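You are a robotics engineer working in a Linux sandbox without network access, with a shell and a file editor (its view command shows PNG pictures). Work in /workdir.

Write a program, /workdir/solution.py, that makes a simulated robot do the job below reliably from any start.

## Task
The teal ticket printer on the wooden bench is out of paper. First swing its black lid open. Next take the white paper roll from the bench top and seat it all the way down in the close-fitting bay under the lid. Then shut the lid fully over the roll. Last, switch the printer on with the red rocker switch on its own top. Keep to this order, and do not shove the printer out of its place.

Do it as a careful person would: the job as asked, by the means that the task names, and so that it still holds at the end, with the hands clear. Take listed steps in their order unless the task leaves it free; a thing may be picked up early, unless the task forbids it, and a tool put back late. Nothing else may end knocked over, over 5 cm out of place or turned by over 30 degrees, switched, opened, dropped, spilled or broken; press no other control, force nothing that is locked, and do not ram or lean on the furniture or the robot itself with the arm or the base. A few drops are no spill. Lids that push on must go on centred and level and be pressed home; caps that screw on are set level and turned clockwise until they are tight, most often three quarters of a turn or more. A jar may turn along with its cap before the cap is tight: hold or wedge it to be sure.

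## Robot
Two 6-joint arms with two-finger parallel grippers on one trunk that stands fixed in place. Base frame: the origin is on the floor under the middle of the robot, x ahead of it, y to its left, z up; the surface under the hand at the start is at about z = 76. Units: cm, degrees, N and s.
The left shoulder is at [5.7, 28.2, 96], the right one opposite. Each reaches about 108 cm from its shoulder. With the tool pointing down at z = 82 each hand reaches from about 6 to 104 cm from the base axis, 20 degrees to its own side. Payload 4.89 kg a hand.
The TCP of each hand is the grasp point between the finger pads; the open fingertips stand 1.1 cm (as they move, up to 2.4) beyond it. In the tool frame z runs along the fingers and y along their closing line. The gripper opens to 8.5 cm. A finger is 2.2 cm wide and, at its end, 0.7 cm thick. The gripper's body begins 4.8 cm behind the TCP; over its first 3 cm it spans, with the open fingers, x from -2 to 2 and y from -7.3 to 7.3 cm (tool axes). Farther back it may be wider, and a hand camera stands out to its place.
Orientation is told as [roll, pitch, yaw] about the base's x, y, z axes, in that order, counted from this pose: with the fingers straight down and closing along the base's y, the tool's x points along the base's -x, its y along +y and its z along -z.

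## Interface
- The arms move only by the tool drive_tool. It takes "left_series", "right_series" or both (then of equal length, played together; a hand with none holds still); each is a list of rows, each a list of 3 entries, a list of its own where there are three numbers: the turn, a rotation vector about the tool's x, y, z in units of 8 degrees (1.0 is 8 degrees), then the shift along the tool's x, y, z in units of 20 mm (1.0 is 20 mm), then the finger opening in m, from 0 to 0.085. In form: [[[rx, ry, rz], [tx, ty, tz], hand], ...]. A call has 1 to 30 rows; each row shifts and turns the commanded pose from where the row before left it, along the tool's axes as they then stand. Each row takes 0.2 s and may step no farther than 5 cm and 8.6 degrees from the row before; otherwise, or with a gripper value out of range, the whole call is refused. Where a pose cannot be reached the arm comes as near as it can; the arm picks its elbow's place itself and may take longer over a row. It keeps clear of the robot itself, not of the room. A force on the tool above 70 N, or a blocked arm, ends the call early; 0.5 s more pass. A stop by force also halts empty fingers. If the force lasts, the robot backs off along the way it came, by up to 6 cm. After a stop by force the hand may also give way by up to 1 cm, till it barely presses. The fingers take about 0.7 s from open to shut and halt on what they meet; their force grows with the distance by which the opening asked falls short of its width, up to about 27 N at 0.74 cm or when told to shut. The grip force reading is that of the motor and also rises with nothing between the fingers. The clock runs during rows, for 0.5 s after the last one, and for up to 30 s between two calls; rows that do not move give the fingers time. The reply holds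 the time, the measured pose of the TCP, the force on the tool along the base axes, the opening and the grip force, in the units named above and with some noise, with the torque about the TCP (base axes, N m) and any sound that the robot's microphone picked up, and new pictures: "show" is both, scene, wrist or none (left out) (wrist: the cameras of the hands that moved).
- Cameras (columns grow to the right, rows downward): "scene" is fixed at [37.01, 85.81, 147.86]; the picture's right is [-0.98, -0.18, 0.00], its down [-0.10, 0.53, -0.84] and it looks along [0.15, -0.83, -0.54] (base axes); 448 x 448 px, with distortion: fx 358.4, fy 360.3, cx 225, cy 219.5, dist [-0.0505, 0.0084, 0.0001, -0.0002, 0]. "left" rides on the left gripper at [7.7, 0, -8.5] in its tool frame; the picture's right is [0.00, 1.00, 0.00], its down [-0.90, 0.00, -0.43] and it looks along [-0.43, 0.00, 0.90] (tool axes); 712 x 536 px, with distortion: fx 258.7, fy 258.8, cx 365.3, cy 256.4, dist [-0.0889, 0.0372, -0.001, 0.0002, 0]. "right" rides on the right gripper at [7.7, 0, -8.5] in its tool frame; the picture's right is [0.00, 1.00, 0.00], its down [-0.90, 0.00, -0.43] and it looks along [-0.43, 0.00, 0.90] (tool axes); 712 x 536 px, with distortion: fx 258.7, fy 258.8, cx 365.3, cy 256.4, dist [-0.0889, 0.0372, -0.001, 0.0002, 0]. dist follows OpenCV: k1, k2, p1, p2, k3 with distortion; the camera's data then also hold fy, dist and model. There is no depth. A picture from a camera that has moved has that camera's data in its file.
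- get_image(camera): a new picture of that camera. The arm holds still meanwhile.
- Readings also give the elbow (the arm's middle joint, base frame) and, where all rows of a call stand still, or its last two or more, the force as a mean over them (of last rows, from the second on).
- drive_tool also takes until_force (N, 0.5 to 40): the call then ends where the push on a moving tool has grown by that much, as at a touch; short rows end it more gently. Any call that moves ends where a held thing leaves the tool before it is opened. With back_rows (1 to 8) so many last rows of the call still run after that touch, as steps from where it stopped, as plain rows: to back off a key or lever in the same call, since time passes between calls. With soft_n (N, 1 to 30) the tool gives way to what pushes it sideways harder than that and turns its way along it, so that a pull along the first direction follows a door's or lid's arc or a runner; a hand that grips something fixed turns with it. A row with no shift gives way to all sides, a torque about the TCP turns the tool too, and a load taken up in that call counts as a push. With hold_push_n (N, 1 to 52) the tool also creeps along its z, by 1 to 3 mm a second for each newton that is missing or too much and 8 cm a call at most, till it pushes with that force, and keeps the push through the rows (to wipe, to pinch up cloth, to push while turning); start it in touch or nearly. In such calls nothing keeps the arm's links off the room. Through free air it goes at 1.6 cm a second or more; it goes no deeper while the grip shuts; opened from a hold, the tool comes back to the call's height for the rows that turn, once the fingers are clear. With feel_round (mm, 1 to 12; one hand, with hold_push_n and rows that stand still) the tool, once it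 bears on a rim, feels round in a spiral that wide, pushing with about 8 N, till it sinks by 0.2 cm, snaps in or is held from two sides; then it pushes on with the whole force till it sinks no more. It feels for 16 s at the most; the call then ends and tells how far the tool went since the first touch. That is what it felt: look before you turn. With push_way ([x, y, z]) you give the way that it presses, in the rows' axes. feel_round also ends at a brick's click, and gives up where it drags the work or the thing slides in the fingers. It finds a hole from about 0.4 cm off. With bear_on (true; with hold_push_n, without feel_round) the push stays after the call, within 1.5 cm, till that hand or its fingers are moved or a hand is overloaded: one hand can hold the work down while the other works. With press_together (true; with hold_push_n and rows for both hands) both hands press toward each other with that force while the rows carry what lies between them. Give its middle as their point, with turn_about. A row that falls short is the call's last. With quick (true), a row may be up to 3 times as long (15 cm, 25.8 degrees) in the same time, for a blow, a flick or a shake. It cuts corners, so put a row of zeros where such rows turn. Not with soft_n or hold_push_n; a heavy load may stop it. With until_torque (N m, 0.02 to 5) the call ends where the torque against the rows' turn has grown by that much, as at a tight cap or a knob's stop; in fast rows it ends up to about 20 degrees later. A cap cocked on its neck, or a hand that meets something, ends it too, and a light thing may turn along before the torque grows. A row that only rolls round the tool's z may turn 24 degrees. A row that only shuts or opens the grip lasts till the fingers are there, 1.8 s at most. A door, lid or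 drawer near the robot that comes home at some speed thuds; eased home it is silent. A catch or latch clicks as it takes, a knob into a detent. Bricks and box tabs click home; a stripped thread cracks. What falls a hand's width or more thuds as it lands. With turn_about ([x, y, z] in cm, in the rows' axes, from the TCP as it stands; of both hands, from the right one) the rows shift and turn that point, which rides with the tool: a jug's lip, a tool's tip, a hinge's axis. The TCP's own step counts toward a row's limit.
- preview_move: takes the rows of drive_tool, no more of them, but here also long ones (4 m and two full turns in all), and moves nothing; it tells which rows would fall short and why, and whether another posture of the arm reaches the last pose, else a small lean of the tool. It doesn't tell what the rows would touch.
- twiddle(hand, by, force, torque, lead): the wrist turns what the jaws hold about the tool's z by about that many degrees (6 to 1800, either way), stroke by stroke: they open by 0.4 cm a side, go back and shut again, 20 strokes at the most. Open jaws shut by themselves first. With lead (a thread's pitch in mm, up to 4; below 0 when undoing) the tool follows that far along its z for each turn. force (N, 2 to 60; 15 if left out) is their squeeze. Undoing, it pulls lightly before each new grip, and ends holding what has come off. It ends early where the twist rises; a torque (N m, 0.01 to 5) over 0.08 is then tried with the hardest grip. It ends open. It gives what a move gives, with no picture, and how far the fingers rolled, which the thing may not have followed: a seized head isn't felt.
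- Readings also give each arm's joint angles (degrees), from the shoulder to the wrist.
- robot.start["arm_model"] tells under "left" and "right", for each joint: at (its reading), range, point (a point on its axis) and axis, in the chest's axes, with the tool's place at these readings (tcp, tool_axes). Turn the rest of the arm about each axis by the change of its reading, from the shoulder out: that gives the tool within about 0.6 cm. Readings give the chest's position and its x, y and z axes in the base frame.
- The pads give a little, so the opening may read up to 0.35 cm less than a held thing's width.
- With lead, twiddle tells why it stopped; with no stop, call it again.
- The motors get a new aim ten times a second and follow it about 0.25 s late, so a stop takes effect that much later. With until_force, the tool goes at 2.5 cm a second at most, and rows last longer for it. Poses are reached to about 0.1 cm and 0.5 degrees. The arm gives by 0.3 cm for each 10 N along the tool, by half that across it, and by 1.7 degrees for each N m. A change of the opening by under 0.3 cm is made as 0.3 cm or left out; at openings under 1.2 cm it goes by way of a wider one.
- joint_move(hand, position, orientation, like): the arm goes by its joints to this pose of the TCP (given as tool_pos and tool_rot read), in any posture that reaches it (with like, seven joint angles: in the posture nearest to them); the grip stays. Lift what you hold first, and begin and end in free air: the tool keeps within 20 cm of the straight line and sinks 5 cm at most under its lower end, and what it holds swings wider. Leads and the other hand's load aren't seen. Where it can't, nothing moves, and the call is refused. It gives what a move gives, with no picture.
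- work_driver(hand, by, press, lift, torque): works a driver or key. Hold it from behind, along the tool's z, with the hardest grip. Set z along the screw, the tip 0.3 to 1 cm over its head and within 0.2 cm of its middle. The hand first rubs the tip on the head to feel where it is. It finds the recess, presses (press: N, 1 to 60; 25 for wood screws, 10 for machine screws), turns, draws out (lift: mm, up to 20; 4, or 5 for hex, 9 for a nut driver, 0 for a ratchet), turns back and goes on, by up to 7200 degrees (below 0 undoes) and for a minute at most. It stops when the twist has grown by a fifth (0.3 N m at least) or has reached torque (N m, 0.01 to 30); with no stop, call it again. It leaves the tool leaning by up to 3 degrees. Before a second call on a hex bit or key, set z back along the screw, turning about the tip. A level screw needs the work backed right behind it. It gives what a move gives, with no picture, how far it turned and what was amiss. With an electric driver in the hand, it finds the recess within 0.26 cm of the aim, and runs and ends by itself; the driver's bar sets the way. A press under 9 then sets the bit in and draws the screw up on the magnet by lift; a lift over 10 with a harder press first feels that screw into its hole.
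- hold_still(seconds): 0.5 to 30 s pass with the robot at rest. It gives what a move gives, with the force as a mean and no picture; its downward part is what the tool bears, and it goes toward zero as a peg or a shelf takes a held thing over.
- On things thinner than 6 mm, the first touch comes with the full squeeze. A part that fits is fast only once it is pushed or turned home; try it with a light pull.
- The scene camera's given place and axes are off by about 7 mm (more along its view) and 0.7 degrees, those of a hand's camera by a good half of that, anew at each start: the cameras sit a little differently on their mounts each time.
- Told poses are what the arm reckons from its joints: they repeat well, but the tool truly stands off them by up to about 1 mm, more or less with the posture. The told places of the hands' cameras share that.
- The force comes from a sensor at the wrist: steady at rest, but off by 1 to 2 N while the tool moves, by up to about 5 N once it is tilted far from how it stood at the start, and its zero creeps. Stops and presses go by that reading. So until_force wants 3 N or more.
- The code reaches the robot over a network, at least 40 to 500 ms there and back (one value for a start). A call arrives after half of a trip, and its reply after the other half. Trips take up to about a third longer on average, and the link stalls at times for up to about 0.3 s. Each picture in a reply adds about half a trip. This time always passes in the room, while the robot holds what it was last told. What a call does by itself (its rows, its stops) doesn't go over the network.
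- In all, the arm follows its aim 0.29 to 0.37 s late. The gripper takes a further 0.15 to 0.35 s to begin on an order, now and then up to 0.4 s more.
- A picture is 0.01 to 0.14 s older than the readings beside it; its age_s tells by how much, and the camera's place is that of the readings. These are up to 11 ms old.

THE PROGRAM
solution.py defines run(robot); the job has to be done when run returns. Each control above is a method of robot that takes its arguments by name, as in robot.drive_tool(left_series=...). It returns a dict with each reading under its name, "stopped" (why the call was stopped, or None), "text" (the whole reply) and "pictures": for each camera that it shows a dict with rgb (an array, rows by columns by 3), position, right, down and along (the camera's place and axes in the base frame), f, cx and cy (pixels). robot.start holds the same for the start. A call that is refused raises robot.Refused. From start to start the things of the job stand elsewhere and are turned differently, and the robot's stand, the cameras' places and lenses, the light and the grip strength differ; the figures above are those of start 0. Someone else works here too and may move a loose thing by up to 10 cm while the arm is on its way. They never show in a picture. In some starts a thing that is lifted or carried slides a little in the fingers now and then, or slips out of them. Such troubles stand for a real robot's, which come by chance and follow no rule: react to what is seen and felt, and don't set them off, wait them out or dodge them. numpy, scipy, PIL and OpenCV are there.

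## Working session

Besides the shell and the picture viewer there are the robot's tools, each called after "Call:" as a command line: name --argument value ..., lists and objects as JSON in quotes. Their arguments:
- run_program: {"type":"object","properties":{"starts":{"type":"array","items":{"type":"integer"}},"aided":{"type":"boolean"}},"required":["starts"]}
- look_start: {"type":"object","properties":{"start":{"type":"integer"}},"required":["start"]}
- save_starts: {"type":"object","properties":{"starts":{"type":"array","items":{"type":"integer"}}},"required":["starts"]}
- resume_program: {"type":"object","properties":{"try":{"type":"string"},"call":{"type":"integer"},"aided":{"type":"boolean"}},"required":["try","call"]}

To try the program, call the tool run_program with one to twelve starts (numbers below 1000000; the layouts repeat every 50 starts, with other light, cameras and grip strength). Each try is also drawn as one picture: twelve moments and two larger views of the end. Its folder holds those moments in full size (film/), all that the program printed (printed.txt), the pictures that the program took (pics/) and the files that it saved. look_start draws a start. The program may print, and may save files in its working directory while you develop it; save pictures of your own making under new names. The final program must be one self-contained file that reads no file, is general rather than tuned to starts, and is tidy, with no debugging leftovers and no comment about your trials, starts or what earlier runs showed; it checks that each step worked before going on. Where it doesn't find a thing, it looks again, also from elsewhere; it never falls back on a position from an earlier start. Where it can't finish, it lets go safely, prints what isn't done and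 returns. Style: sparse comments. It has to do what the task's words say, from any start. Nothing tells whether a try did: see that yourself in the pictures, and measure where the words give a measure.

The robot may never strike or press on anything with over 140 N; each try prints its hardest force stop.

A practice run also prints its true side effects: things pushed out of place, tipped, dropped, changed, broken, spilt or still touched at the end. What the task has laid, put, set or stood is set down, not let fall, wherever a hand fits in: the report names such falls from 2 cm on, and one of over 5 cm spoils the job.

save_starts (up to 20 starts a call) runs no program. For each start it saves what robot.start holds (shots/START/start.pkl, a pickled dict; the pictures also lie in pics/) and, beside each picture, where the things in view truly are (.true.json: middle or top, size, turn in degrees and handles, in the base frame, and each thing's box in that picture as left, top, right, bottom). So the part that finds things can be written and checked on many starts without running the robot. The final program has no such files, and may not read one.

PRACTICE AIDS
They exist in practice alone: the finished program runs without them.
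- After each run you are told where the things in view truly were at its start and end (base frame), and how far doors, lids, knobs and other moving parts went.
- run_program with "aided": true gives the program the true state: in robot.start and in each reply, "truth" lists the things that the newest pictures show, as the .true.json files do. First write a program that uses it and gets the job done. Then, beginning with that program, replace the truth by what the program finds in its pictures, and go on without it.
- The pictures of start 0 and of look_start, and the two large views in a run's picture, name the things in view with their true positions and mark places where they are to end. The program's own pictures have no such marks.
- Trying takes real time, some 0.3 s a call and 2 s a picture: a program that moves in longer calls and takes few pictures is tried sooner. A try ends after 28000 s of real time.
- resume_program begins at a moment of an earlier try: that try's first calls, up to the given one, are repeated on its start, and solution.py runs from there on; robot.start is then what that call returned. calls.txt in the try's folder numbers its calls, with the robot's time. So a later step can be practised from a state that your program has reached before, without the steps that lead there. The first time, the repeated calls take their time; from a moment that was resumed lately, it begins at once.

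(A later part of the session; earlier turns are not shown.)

View /workdir/v/a.png

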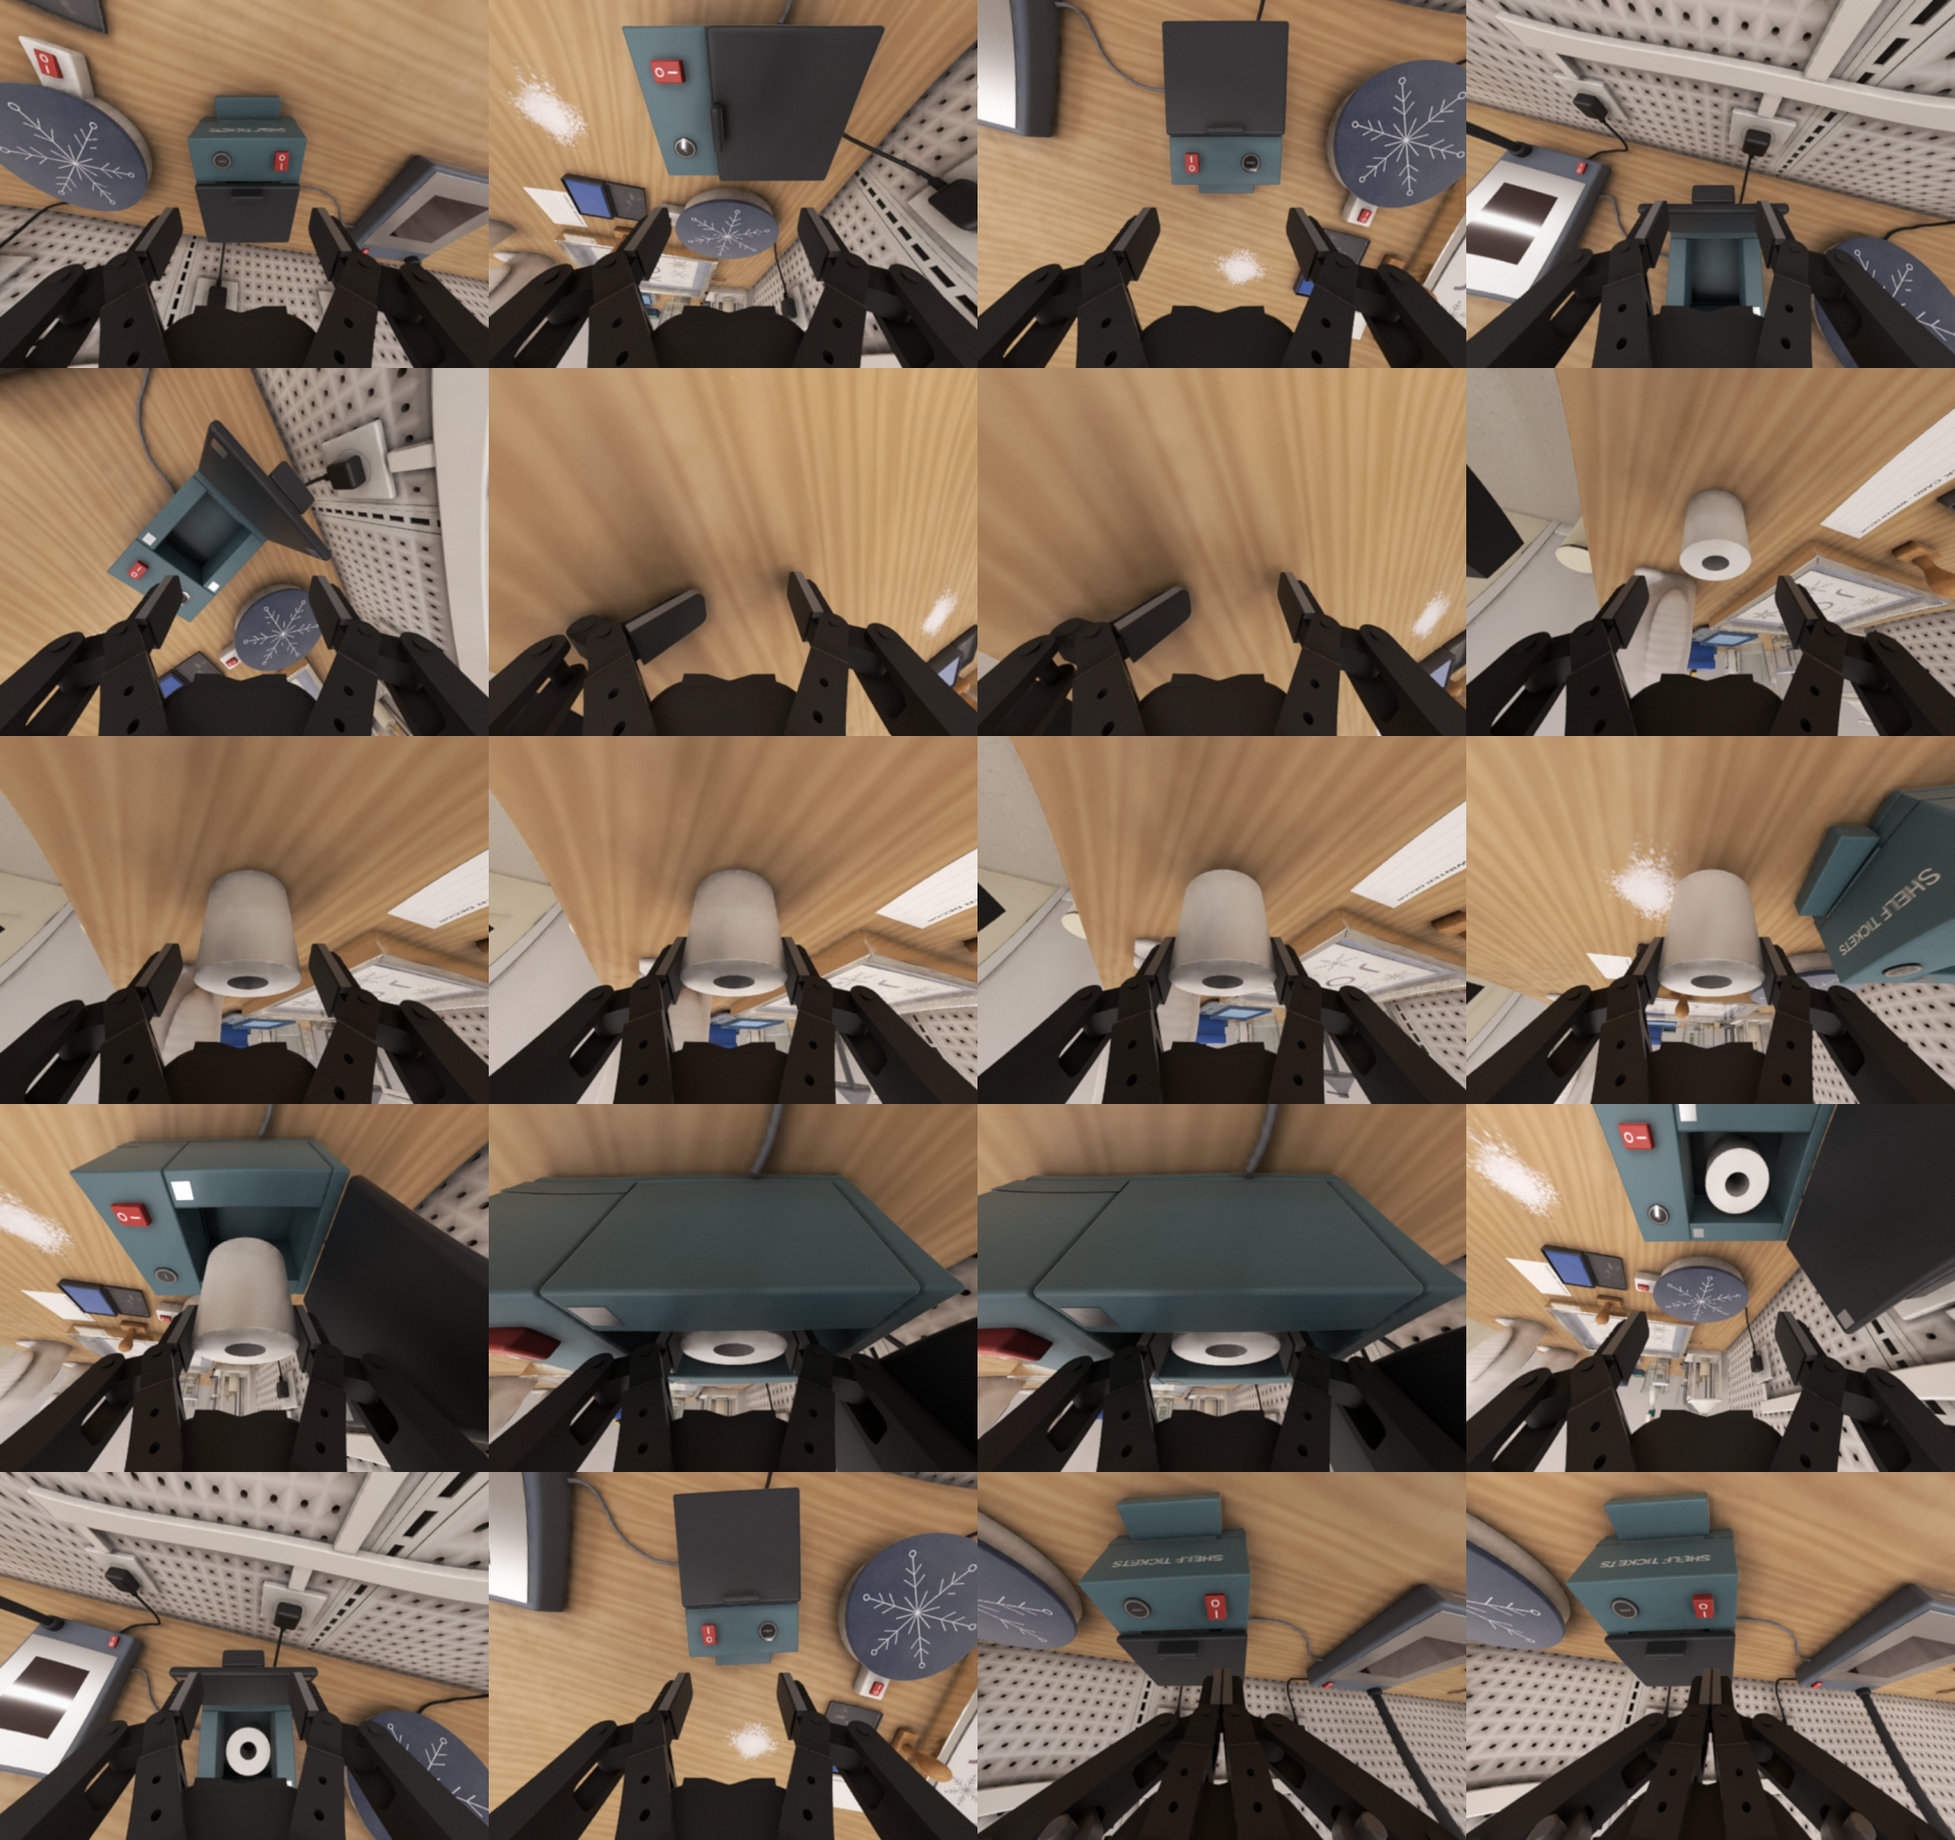

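```bash
cd /workdir && ls -la && cat lib0.py && cat main.py
```

```text
total 68
drwxr-xr-x  7 agent agent 4096 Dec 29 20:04 .
drwxr-xr-x 22 root  root  4096 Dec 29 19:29 ..
-rw-r--r--  1 agent agent 1840 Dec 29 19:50 cam.py
-rw-r--r--  1 agent agent 2162 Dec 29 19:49 kin.py
-rw-r--r--  1 agent agent 3086 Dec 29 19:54 lib0.py
-rw-r--r--  1 agent agent 4224 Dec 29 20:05 main.py
-rw-r--r--  1 agent agent  614 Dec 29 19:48 mont.py
drwxr-xr-x  2 agent agent 4096 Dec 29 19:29 pics
-rw-r--r--  1 agent agent 1256 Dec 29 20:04 reach.py
drwxr-xr-x  9 agent agent 4096 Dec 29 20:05 runs
drwxr-xr-x 42 agent agent 4096 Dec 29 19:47 shots
-rw-r--r--  1 agent agent 7310 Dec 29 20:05 solution.py
drwxr-xr-x  3 agent agent 4096 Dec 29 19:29 start0
-rw-r--r--  1 agent agent 1133 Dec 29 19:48 tab.py
drwxr-xr-x  2 agent agent 4096 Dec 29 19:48 v
import numpy as np, cv2, pickle
from scipy.spatial.transform import Rotation as Rot
R0=np.diag([-1.,1,-1]); Z=np.array([0,0,1.])
def rpy(r): return Rot.from_euler('xyz',r,degrees=True).as_matrix()@R0
def rot(ax,deg):
    ax=np.asarray(ax,float);return Rot.from_rotvec(ax/np.linalg.norm(ax)*np.radians(deg)).as_matrix()
def tool(yaw,lean,spin=0): return rot(Z,yaw)@rot([0,1,0],-lean)@R0@rot(Z,spin)
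WATCH=['printer lid']
class Arm:
    def __init__(s,robot,side):
        s.robot=robot;s.side=side;s.r=robot.start;s.grip=min(8.5,s.r[side+'_grip_width']);s.shots=[];s.sync()
    def sync(s): s.cp,s.cR=s.p,s.R
    @property
    def p(s): return np.array(s.r[s.side+'_tool_pos'],float)
    @property
    def R(s): return rpy(s.r[s.side+'_tool_rot'])
    @property
    def F(s): return np.array(s.r[s.side+'_wrist_force'],float)
    def rows(s,path,step=4.,turn=7.5,grip=None):
        p,R=s.cp,s.cR;out=[]
        if grip is not None: s.grip=grip
        for q,Q in path:
            w=Rot.from_matrix(R.T@Q).as_rotvec();d=q-p
            n=max(1,int(np.ceil(max(np.linalg.norm(d)/step,np.degrees(np.linalg.norm(w))/turn))))
            for i in range(n):
                out.append([list(np.degrees(w/n)/8),list(R.T@d/n/2),s.grip/100])
                R=R@Rot.from_rotvec(w/n).as_matrix()
            p=q
        return [[[float(x) for x in a],[float(x) for x in b],float(c)] for a,b,c in out]
    def drive(s,rows,tag='',**k):
        for i in range(0,len(rows),30):
            kk=dict(k)
            if i+30<len(rows): kk.pop('show',None)
            s.r=s.robot.drive_tool(**{s.side+'_series':rows[i:i+30]},**kk)
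            if s.r['stopped']: s.sync();break
            for a,b,c in rows[i:i+30]:
                s.cp=s.cp+s.cR@b*2; s.cR=s.cR@Rot.from_rotvec(np.radians(8)*np.array(a)).as_matrix()
        s.log(tag);return s.r
    def log(s,tag):
        r=s.r;n=s.side
        print(f"[{tag}] t={r['t']} p={r[n+'_tool_pos']} r={r[n+'_tool_rot']} F={r[n+'_wrist_force']} M={r[n+'_moment']} w={r[n+'_grip_width']} g={r[n+'_finger_force']} err={(s.p-s.cp).round(2)} stop={bool(r['stopped'])}")
        ex=[l for l in r['text'].split('\n') if not l.startswith(('left_','right_','chest','t:','left joints','right joints'))]
        if ex: print('    ',ex)
        for t in r.get('truth',[]) or []:
            if isinstance(t,dict) and t['name'] in WATCH: print('      ',t['name'],t['centre'],t.get('now'),t.get('pivot'),t.get('tilt'))
        if r.get('pictures'): s.shots.append((tag,r))
    def go(s,p,R=None,step=4.,turn=7.5,grip=None,tag='',**k):
        R=s.cR if R is None else R
        return s.drive(s.rows([(np.array(p,float),R)],step,turn,grip),tag,**k)
    def path(s,path,step=4.,turn=7.5,grip=None,tag='',**k):
        return s.drive(s.rows(path,step,turn,grip),tag,**k)
    def jaws(s,g,tag='jaws',**k):
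        s.grip=g;return s.drive([[[0,0,0],[0,0,0],g/100]]*3,tag,**k)
    def save(s): pickle.dump(s.shots,open(s.side+'_shots.pkl','wb'))
def truth(r,name):
    T=r['truth']; T=T['things'] if isinstance(T,dict) else T
    return [t for t in T if t['name']==name][0]
WATCH[:]=[]
def run(robot):
    l=truth(robot.start,'printer lid');piv=np.array(l['pivot'])+[-.03,.02,0];yaw=15;u=rot(Z,yaw)[:,0];v=np.cross(Z,u)
    B=np.array([u,v,Z])
    P=lambda a,b,c: piv+a*u+b*v+c*Z
    def lid(phi,a,b,c): return piv+rot(v,phi)@(a*u+b*v+c*Z)
    L=Arm(robot,'left');Rt=Arm(robot,'right');home=Rt.p,Rt.R
    def T(r,n):
        try: t=truth(r,n);print('      T',n,t['centre'],t.get('now'),t.get('tilt'));return t
        except Exception: print('      T',n,None)
    def pose(phi,lean,back=0):
        R=tool(yaw,lean,180); return lid(phi,-11.55,0,1.8)-R@[-0.6,0,1.64+back],R
    L.go(P(-17,0,11),tool(yaw,10),grip=8.5,show='wrist',tag='A')
    L.go(P(-10,-3,9),tool(yaw-90,15),show='wrist',tag='B')
    L.go(P(-18,0,11),tool(yaw,15,180),show='wrist',tag='C')
    L.go(*pose(0,15,4),grip=6,tag='a')
    L.go(*pose(0,15),step=1,until_force=5,tag='b')
    RR=tool(yaw+40,55)
    tip=lambda h: P(-16,0.3,-.6+h)-RR@[1.1,0,2.4]
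    Rt.go(tip(2)-10*RR[:,2],RR,grip=0,tag='r0')
    Rt.go(tip(1),RR,step=2,tag='r1')
    Rt.go(tip(-1),RR,step=.3,until_force=4,tag='r2')
    Rt.drive([[[0,0,0],[0,0,0],0]]*5,tag='press',hold_push_n=25,push_way=[float(x) for x in RR.T@-Z],bear_on=True)
    L.jaws(0)
    lean=lambda phi: np.interp(phi,[0,40,98],[15,15,45])
    for phi in [2,3,4,5,6,8,10]:
        L.go(*pose(phi,15),step=.4,tag=f'pop{phi}')
    last=10
    for phi in [40,70,98]:
        L.path([pose(a,lean(a)) for a in np.linspace(last,phi,10)[1:]],step=1,turn=4,tag=f'phi{phi}');last=phi
    L.jaws(6)
    L.go(*pose(98,45,5),tag='back',show='wrist');T(L.r,'printer lid')
    Rt.go(Rt.cp+4*Z,RR);Rt.sync()
    Rt.path([(Rt.cp-15*RR[:,2],RR),(home[0]+10*Z,home[1]),(np.array([45,-55,132.]),home[1])],show='wrist',tag='park')
    L.go(P(-9,-3,13),tool(yaw-90,25),show='both',tag='D',grip=8.5);T(L.r,'printer lid')
    c=np.array(truth(robot.start,'ticket roll')['centre'])
    lam=25
    for k,h in enumerate([20,6,6]):
        ps=np.degrees(np.arctan2(c[1]-42,c[0]-6))
        R=tool(ps,lam);g=c+3.4*Z-rot(Z,ps)[:,0]*.45
        L.go(g-h*R[:,2],R,show='both',tag=f'roll{k}');t=T(L.r,'ticket roll')
        if t: c=np.array(t['centre'])
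    L.go(g,R,step=1,until_force=5,show='wrist',tag='down');T(L.r,'ticket roll')
    L.jaws(0,show='wrist')
    L.go(g+3*Z,R,step=1,show='wrist',tag='lift');T(L.r,'ticket roll')
    RB=tool(yaw-90,lam);seat=P(-6.6,.45,-1.4)
    f=P(-30,0,0);f[2]=L.cp[2]
    L.go(f,RB,step=3,show='wrist',tag='front');T(L.r,'ticket roll')
    L.path([(P(-28,0,8),RB),(seat+8.7*Z,RB)],step=2,show='both',tag='over');T(L.r,'ticket roll')
    L.go(seat-1*Z,RB,step=.5,until_force=5,show='both',tag='seat');T(L.r,'ticket roll')
    print('   seat at',(B@(L.p-piv)).round(2))
    L.jaws(6.9,show='wrist');T(L.r,'ticket roll')
    L.go(seat+6*Z,RB,step=.7,until_force=5,tag='up')
    L.go(P(-9,-3,13),RB,show='wrist',tag='E',grip=8.5);T(L.r,'ticket roll');phi0=T(L.r,'printer lid')['now']
    L.path([(P(-10,0,19),tool(yaw,30,135)),pose(phi0,45,5)],grip=6,show='wrist',tag='pre')
    L.go(*pose(phi0,45),step=.5,until_force=4,tag='at')
    L.jaws(0)
    last=phi0
    for phi in [70,40,4]:
        L.path([pose(a,lean(a)) for a in np.linspace(last,phi,10)[1:]],step=1,turn=4,tag=f'phi{phi}');last=phi
    L.jaws(6)
    L.go(P(-18,0,11),tool(yaw,15,180),show='wrist',tag='F');T(L.r,'printer lid')
    R=tool(yaw,15,180);tp=lambda h:P(-9.5,0,h)-R@[-1.1,0,2.4]
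    L.go(tp(4),R,grip=0);L.go(tp(2),R)
    L.go(tp(0),R,step=.2,until_force=3,tag='touch');print('   lid at',(B@(L.p+L.R@[-1.1,0,2.4]-piv)).round(2))
    for k in range(6):
        L.go(L.cp-.25*Z,R,tag='push');print('   lid at',(B@(L.p+L.R@[-1.1,0,2.4]-piv)).round(2))
    L.go(tp(6),R)
    R=tool(yaw,30);tp=lambda h:P(-14.4,4,h)-R@[1.1,0,2.4]
    L.go(P(-14,0,11),tool(yaw-90,20));L.go(tp(5),R,show='wrist',tag='G');T(L.r,'printer lid');T(L.r,'printer switch')
    L.go(tp(1),R)
    L.go(tp(-.5),R,step=.2,until_force=3,tag='touch');print('   sw at',(B@(L.p+L.R@[1.1,0,2.4]-piv)).round(2))
    for k in range(6):
        L.go(L.cp-.15*Z,R,tag='push');print('   sw at',(B@(L.p+L.R@[1.1,0,2.4]-piv)).round(2))
    L.go(tp(5),R,show='wrist',tag='H');T(L.r,'printer switch')
    L.go(P(-17,0,11),tool(yaw,10),grip=8.5,show='both',tag='I')
```

```bash
cd /workdir && cat kin.py cam.py mont.py && ls runs shots | head -80
```

```text
import numpy as np,pickle
from scipy.spatial.transform import Rotation as Rot
R0=np.diag([-1.,1,-1])
def rpy(r): return Rot.from_euler('xyz',r,degrees=True).as_matrix()@R0
def rot(ax,deg): 
    ax=np.asarray(ax,float);return Rot.from_rotvec(ax/np.linalg.norm(ax)*np.radians(deg)).as_matrix()
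class Chain:
    def __init__(s,start,side):
        m=start['arm_model'][side]; s.idx=[0,1,3,4,5,6]
        c=np.array(start['chest position'])
        s.at=np.array(m['at'])[s.idx]; s.pt=np.array(m['point'])[s.idx]+c; s.ax=np.array(m['axis'])[s.idx]
        s.ax/=np.linalg.norm(s.ax,axis=1)[:,None]
        s.rng=np.array(m['range'])[s.idx]; s.tcp=np.array(m['tcp'])+c; s.R=np.array(m['tool_axes']).T
    def fk(s,q):
        R=np.eye(3);t=np.zeros(3);P=[];A=[]
        for i in range(6):
            P.append(R@s.pt[i]+t);A.append(R@s.ax[i])
            Q=rot(s.ax[i],q[i]-s.at[i]); t=t+R@(s.pt[i]-Q@s.pt[i]); R=R@Q
        return R@s.tcp+t,R@s.R,np.array(P),np.array(A)
    def ik(s,p,R,q=None):
        q=s.at.copy() if q is None else np.array(q,float)
        for it in range(100):
            t,Q,P,A=s.fk(q)
            e=np.r_[p-t,30*Rot.from_matrix(R@Q.T).as_rotvec()]
            if np.linalg.norm(e)<.01: break
            J=np.vstack([np.cross(A,t-P).T,30*A.T])
            d=np.degrees(J.T@np.linalg.solve(J@J.T+2*np.eye(6),e))
            d*=min(1,15/np.abs(d).max())
            q=np.clip(q+d,s.rng[:,0],s.rng[:,1])
        return q,np.linalg.norm(e)
if __name__=='__main__':
    st=pickle.load(open('shots/0/start.pkl','rb'));C=Chain(st,'left')
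    u=np.array([np.cos(np.radians(15)),np.sin(np.radians(15)),0]);v=np.array([-u[1],u[0],0]);z=np.array([0,0,1.])
    for piv in [(94.8,21.2,85.4),(99.8,11.2,85.4)]:
        piv=np.array(piv)
        for name,(a,b,c) in dict(tab=(-11.5,0,1.6),bay=(-6.6,0,-2),bayhi=(-6.6,0,8),tab45=(-7,0,9.3),top=(2.2,0,12.2),behind=(4.5,0,11)).items():
            o=f'{piv} {name:7s}'
            for lean in [0,10,20,30,40,50,60,75,90]:
                R=rot(z,15)@rot([0,1,0],-lean)@R0
                q,e=C.ik(piv+a*u+b*v+c*z,R)
                o+=f' {lean}:'+(f'{q[2]:3.0f}' if e<.05 else '  -')
            print(o)
import numpy as np,cv2,json,pickle
class Cam:
    def __init__(s,d,rgb=None):
        s.rgb=d.get('rgb',rgb); s.pos=np.array(d['position'],float)
        s.A=np.array([d['right'],d['down'],d['along']],float)
        s.K=np.array([[d['f'],0,d['cx']],[0,d.get('fy',d['f']),d['cy']],[0,0,1.]]); s.dist=np.array(d.get('dist',[0]*5),float)
    def proj(s,P):
        c=(np.asarray(P,float).reshape(-1,3)-s.pos)@s.A.T
        return cv2.projectPoints(c,np.zeros(3),np.zeros(3),s.K,s.dist)[0].reshape(-1,2)
    def rays(s,px):
        n=cv2.undistortPointsIter(np.asarray(px,float).reshape(-1,1,2),s.K,s.dist,None,None,(3,30,1e-6)).reshape(-1,2)
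        return np.c_[n,np.ones(len(n))]@s.A
    def onz(s,px,z):
        d=s.rays(px);return s.pos+d*((z-s.pos[2])/d[:,2])[:,None]
def load(png):
    return Cam(json.load(open(png[:-4]+'.json')),cv2.imread(png)[...,::-1].copy())
def frame(piv,yaw):
    a=np.radians(yaw);B=np.array([[np.cos(a),np.sin(a),0],[-np.sin(a),np.cos(a),0],[0,0,1]])
    return lambda q:np.array(piv)+np.asarray(q,float)@B
def box(x0,x1,y0,y1,z0,z1):
    E=[]
    for y in(y0,y1):
        for z in(z0,z1):E.append([(x0,y,z),(x1,y,z)])
    for x in(x0,x1):
        for z in(z0,z1):E.append([(x,y0,z),(x,y1,z)])
        for y in(y0,y1):E.append([(x,y,z0),(x,y,z1)])
    return E
def overlay(c,edges,P,centre,half=100,k=5,gamma=.7):
    cx,cy=c.proj(P(centre))[0].round().astype(int)
    im=cv2.copyMakeBorder(c.rgb[...,::-1],400,400,400,400,cv2.BORDER_CONSTANT)[cy+400-half:cy+400+half,cx+400-half:cx+400+half]
    im=(255*(im/255.)**gamma).astype(np.uint8)
    im=cv2.resize(im,None,fx=k,fy=k,interpolation=cv2.INTER_CUBIC)
    for a,b in edges:
        q=c.proj(P(np.linspace(a,b,12)))
        q=(q-[cx-half,cy-half]+.5)*k-.5
        cv2.polylines(im,[(q*16).astype(np.int32)],False,(0,255,255),1,cv2.LINE_AA,4)
    return im
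import sys,cv2,numpy as np
def mont(files,out,cols,scale=1):
    ims=[cv2.imread(f) if isinstance(f,str) else f for f in files]
    ims=[cv2.resize(i,None,fx=scale,fy=scale,interpolation=cv2.INTER_AREA if scale<1 else cv2.INTER_CUBIC) for i in ims]
    h=max(i.shape[0] for i in ims);w=max(i.shape[1] for i in ims)
    rows=(len(ims)+cols-1)//cols
    M=np.zeros((rows*h,cols*w,3),np.uint8)
    for k,i in enumerate(ims):
        M[k//cols*h:k//cols*h+i.shape[0],k%cols*w:k%cols*w+i.shape[1]]=i
    cv2.imwrite(out,M)
if __name__=='__main__':
    mont(sys.argv[4:],sys.argv[1],int(sys.argv[2]),float(sys.argv[3]))
runs:
003_start0
004_start0
005_start0
006_start0
007_start0
008_start0
009_start15

shots:
0
1
10
11
12
13
14
15
16
17
18
19
2
20
21
22
23
24
25
26
27
28
29
3
30
31
32
33
34
35
36
37
38
39
4
5
6
7
8
9
```

```bash
cd /workdir && ls runs/009_start15 runs/009_start15/pics shots/3 shots/3/pics; cat shots/3/pics/*scene.true.json | head -150; python3 mont.py v/m.png 2 1 runs/009_start15/pics/00{1,2,4}_left.png runs/009_start15/pics/029_left.png
```

```text
runs/009_start15:
calls.txt
film
film.png
pics
printed.txt
solution.py

runs/009_start15/pics:
000_left.json
000_left.png
000_right.json
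000_right.png
000_scene.json
000_scene.png
001_left.json
001_left.png
002_left.json
002_left.png
004_left.json
004_left.png
029_left.json
029_left.png
031_right.json
031_right.png
033_left.json
033_left.png
033_scene.json
033_scene.png
034_left.json
034_left.png
034_scene.json
034_scene.png
035_left.json
035_left.png
035_scene.json
035_scene.png
036_left.json
036_left.png
036_scene.json
036_scene.png
037_left.json
037_left.png
038_left.json
038_left.png
040_left.json
040_left.png
041_left.json
041_left.png
043_left.json
043_left.png
043_scene.json
043_scene.png
044_left.json
044_left.png
044_scene.json
044_scene.png
045_left.json
045_left.png
048_left.json
048_left.png
049_left.json
049_left.png
059_left.json
059_left.png
073_left.json
073_left.png
084_left.json
084_left.png
085_left.json
085_left.png
085_scene.json
085_scene.png

shots/3:
pics
start.pkl

shots/3/pics:
000_left.json
000_left.png
000_left.true.json
000_right.json
000_right.png
000_right.true.json
000_scene.json
000_scene.png
000_scene.true.json
{"time_s": 0.0, "things": [{"name": "printer lid", "centre": [88.8, 24.6, 85.4], "handles": [[83.7, 23.2, 87.0]], "moves": "turns", "axis": [-0.26, 0.97, 0.0], "pivot": [94.8, 26.2, 85.4], "now": -0.0, "shut_open": [0.0, 100.0], "box": [120, 346, 203, 429]}, {"name": "ticket roll", "centre": [27.8, -27.0, 79.4], "size": [6.4, 6.4, 6.8], "yaw": 117.0, "tilt": 0, "foot_top_z": [76.0, 82.8], "box": [196, 112, 217, 142]}, {"name": "printer switch", "centre": [79.0, 26.1, 85.0], "handles": [[79.7, 26.3, 85.5], [78.2, 25.9, 85.3]], "moves": "turns", "axis": [0.26, -0.97, 0.0], "pivot": [79.1, 26.1, 84.9], "now": 9.0, "shut_open": [9.0, -9.0], "box": [194, 353, 206, 365]}, {"name": "rubber stamp", "centre": [67.0, -14.5, 79.9], "size": [6.2, 3.2, 7.8], "yaw": 0.0, "tilt":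 0, "foot_top_z": [76.0, 83.8], "handles": [[67.0, -14.5, 82.1]], "box": [124, 214, 148, 239]}, {"name": "stock card", "centre": [52.5, -10.0, 76.0], "size": [12.7, 7.6, 0.1], "yaw": -87.0, "tilt": 0, "foot_top_z": [76.0, 76.1], "box": [161, 190, 209, 231]}, {"name": "ink pad", "centre": [65.0, -3.0, 76.8], "size": [11.0, 14.4, 1.6], "yaw": -90.0, "tilt": 0, "foot_top_z": [76.0, 77.6], "box": [135, 222, 200, 281]}, {"name": "small glitter penguin", "centre": [34.1, -40.0, 88.6], "size": [15.0, 13.1, 25.2], "yaw": -90.0, "tilt": 0, "foot_top_z": [76.0, 101.2], "box": [145, 52, 187, 137]}, {"name": "turntable switch", "centre": [76.9, -3.0, 78.8], "handles": [[77.6, -3.0, 79.3], [76.0, -3.0, 79.1]], "moves": "turns", "axis": [0.0, -1.0, 0.0], "pivot": [76.9, -3.0, 78.7], "now": 9.0, "shut_open": [9.0, -9.0], "box": [127, 271, 138, 281]}, {"name": "print key", "centre": [80.9, 19.3, 84.9], "handles": [[80.9, 19.3, 85.0]], "moves": "slides", "axis": [0.0, 0.0, -1.0], "now": -0.0, "shut_open": [0.0, 0.2], "box": [169, 337, 179, 348]}, {"name": "framed joy sign", "centre": [73.6, -37.0, 77.5], "size": [36.0, 3.0, 47.2], "yaw": -90.0, "tilt": 90, "foot_top_z": [76.0, 79.0], "box": [-7, 117, 171, 274]}]}
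```

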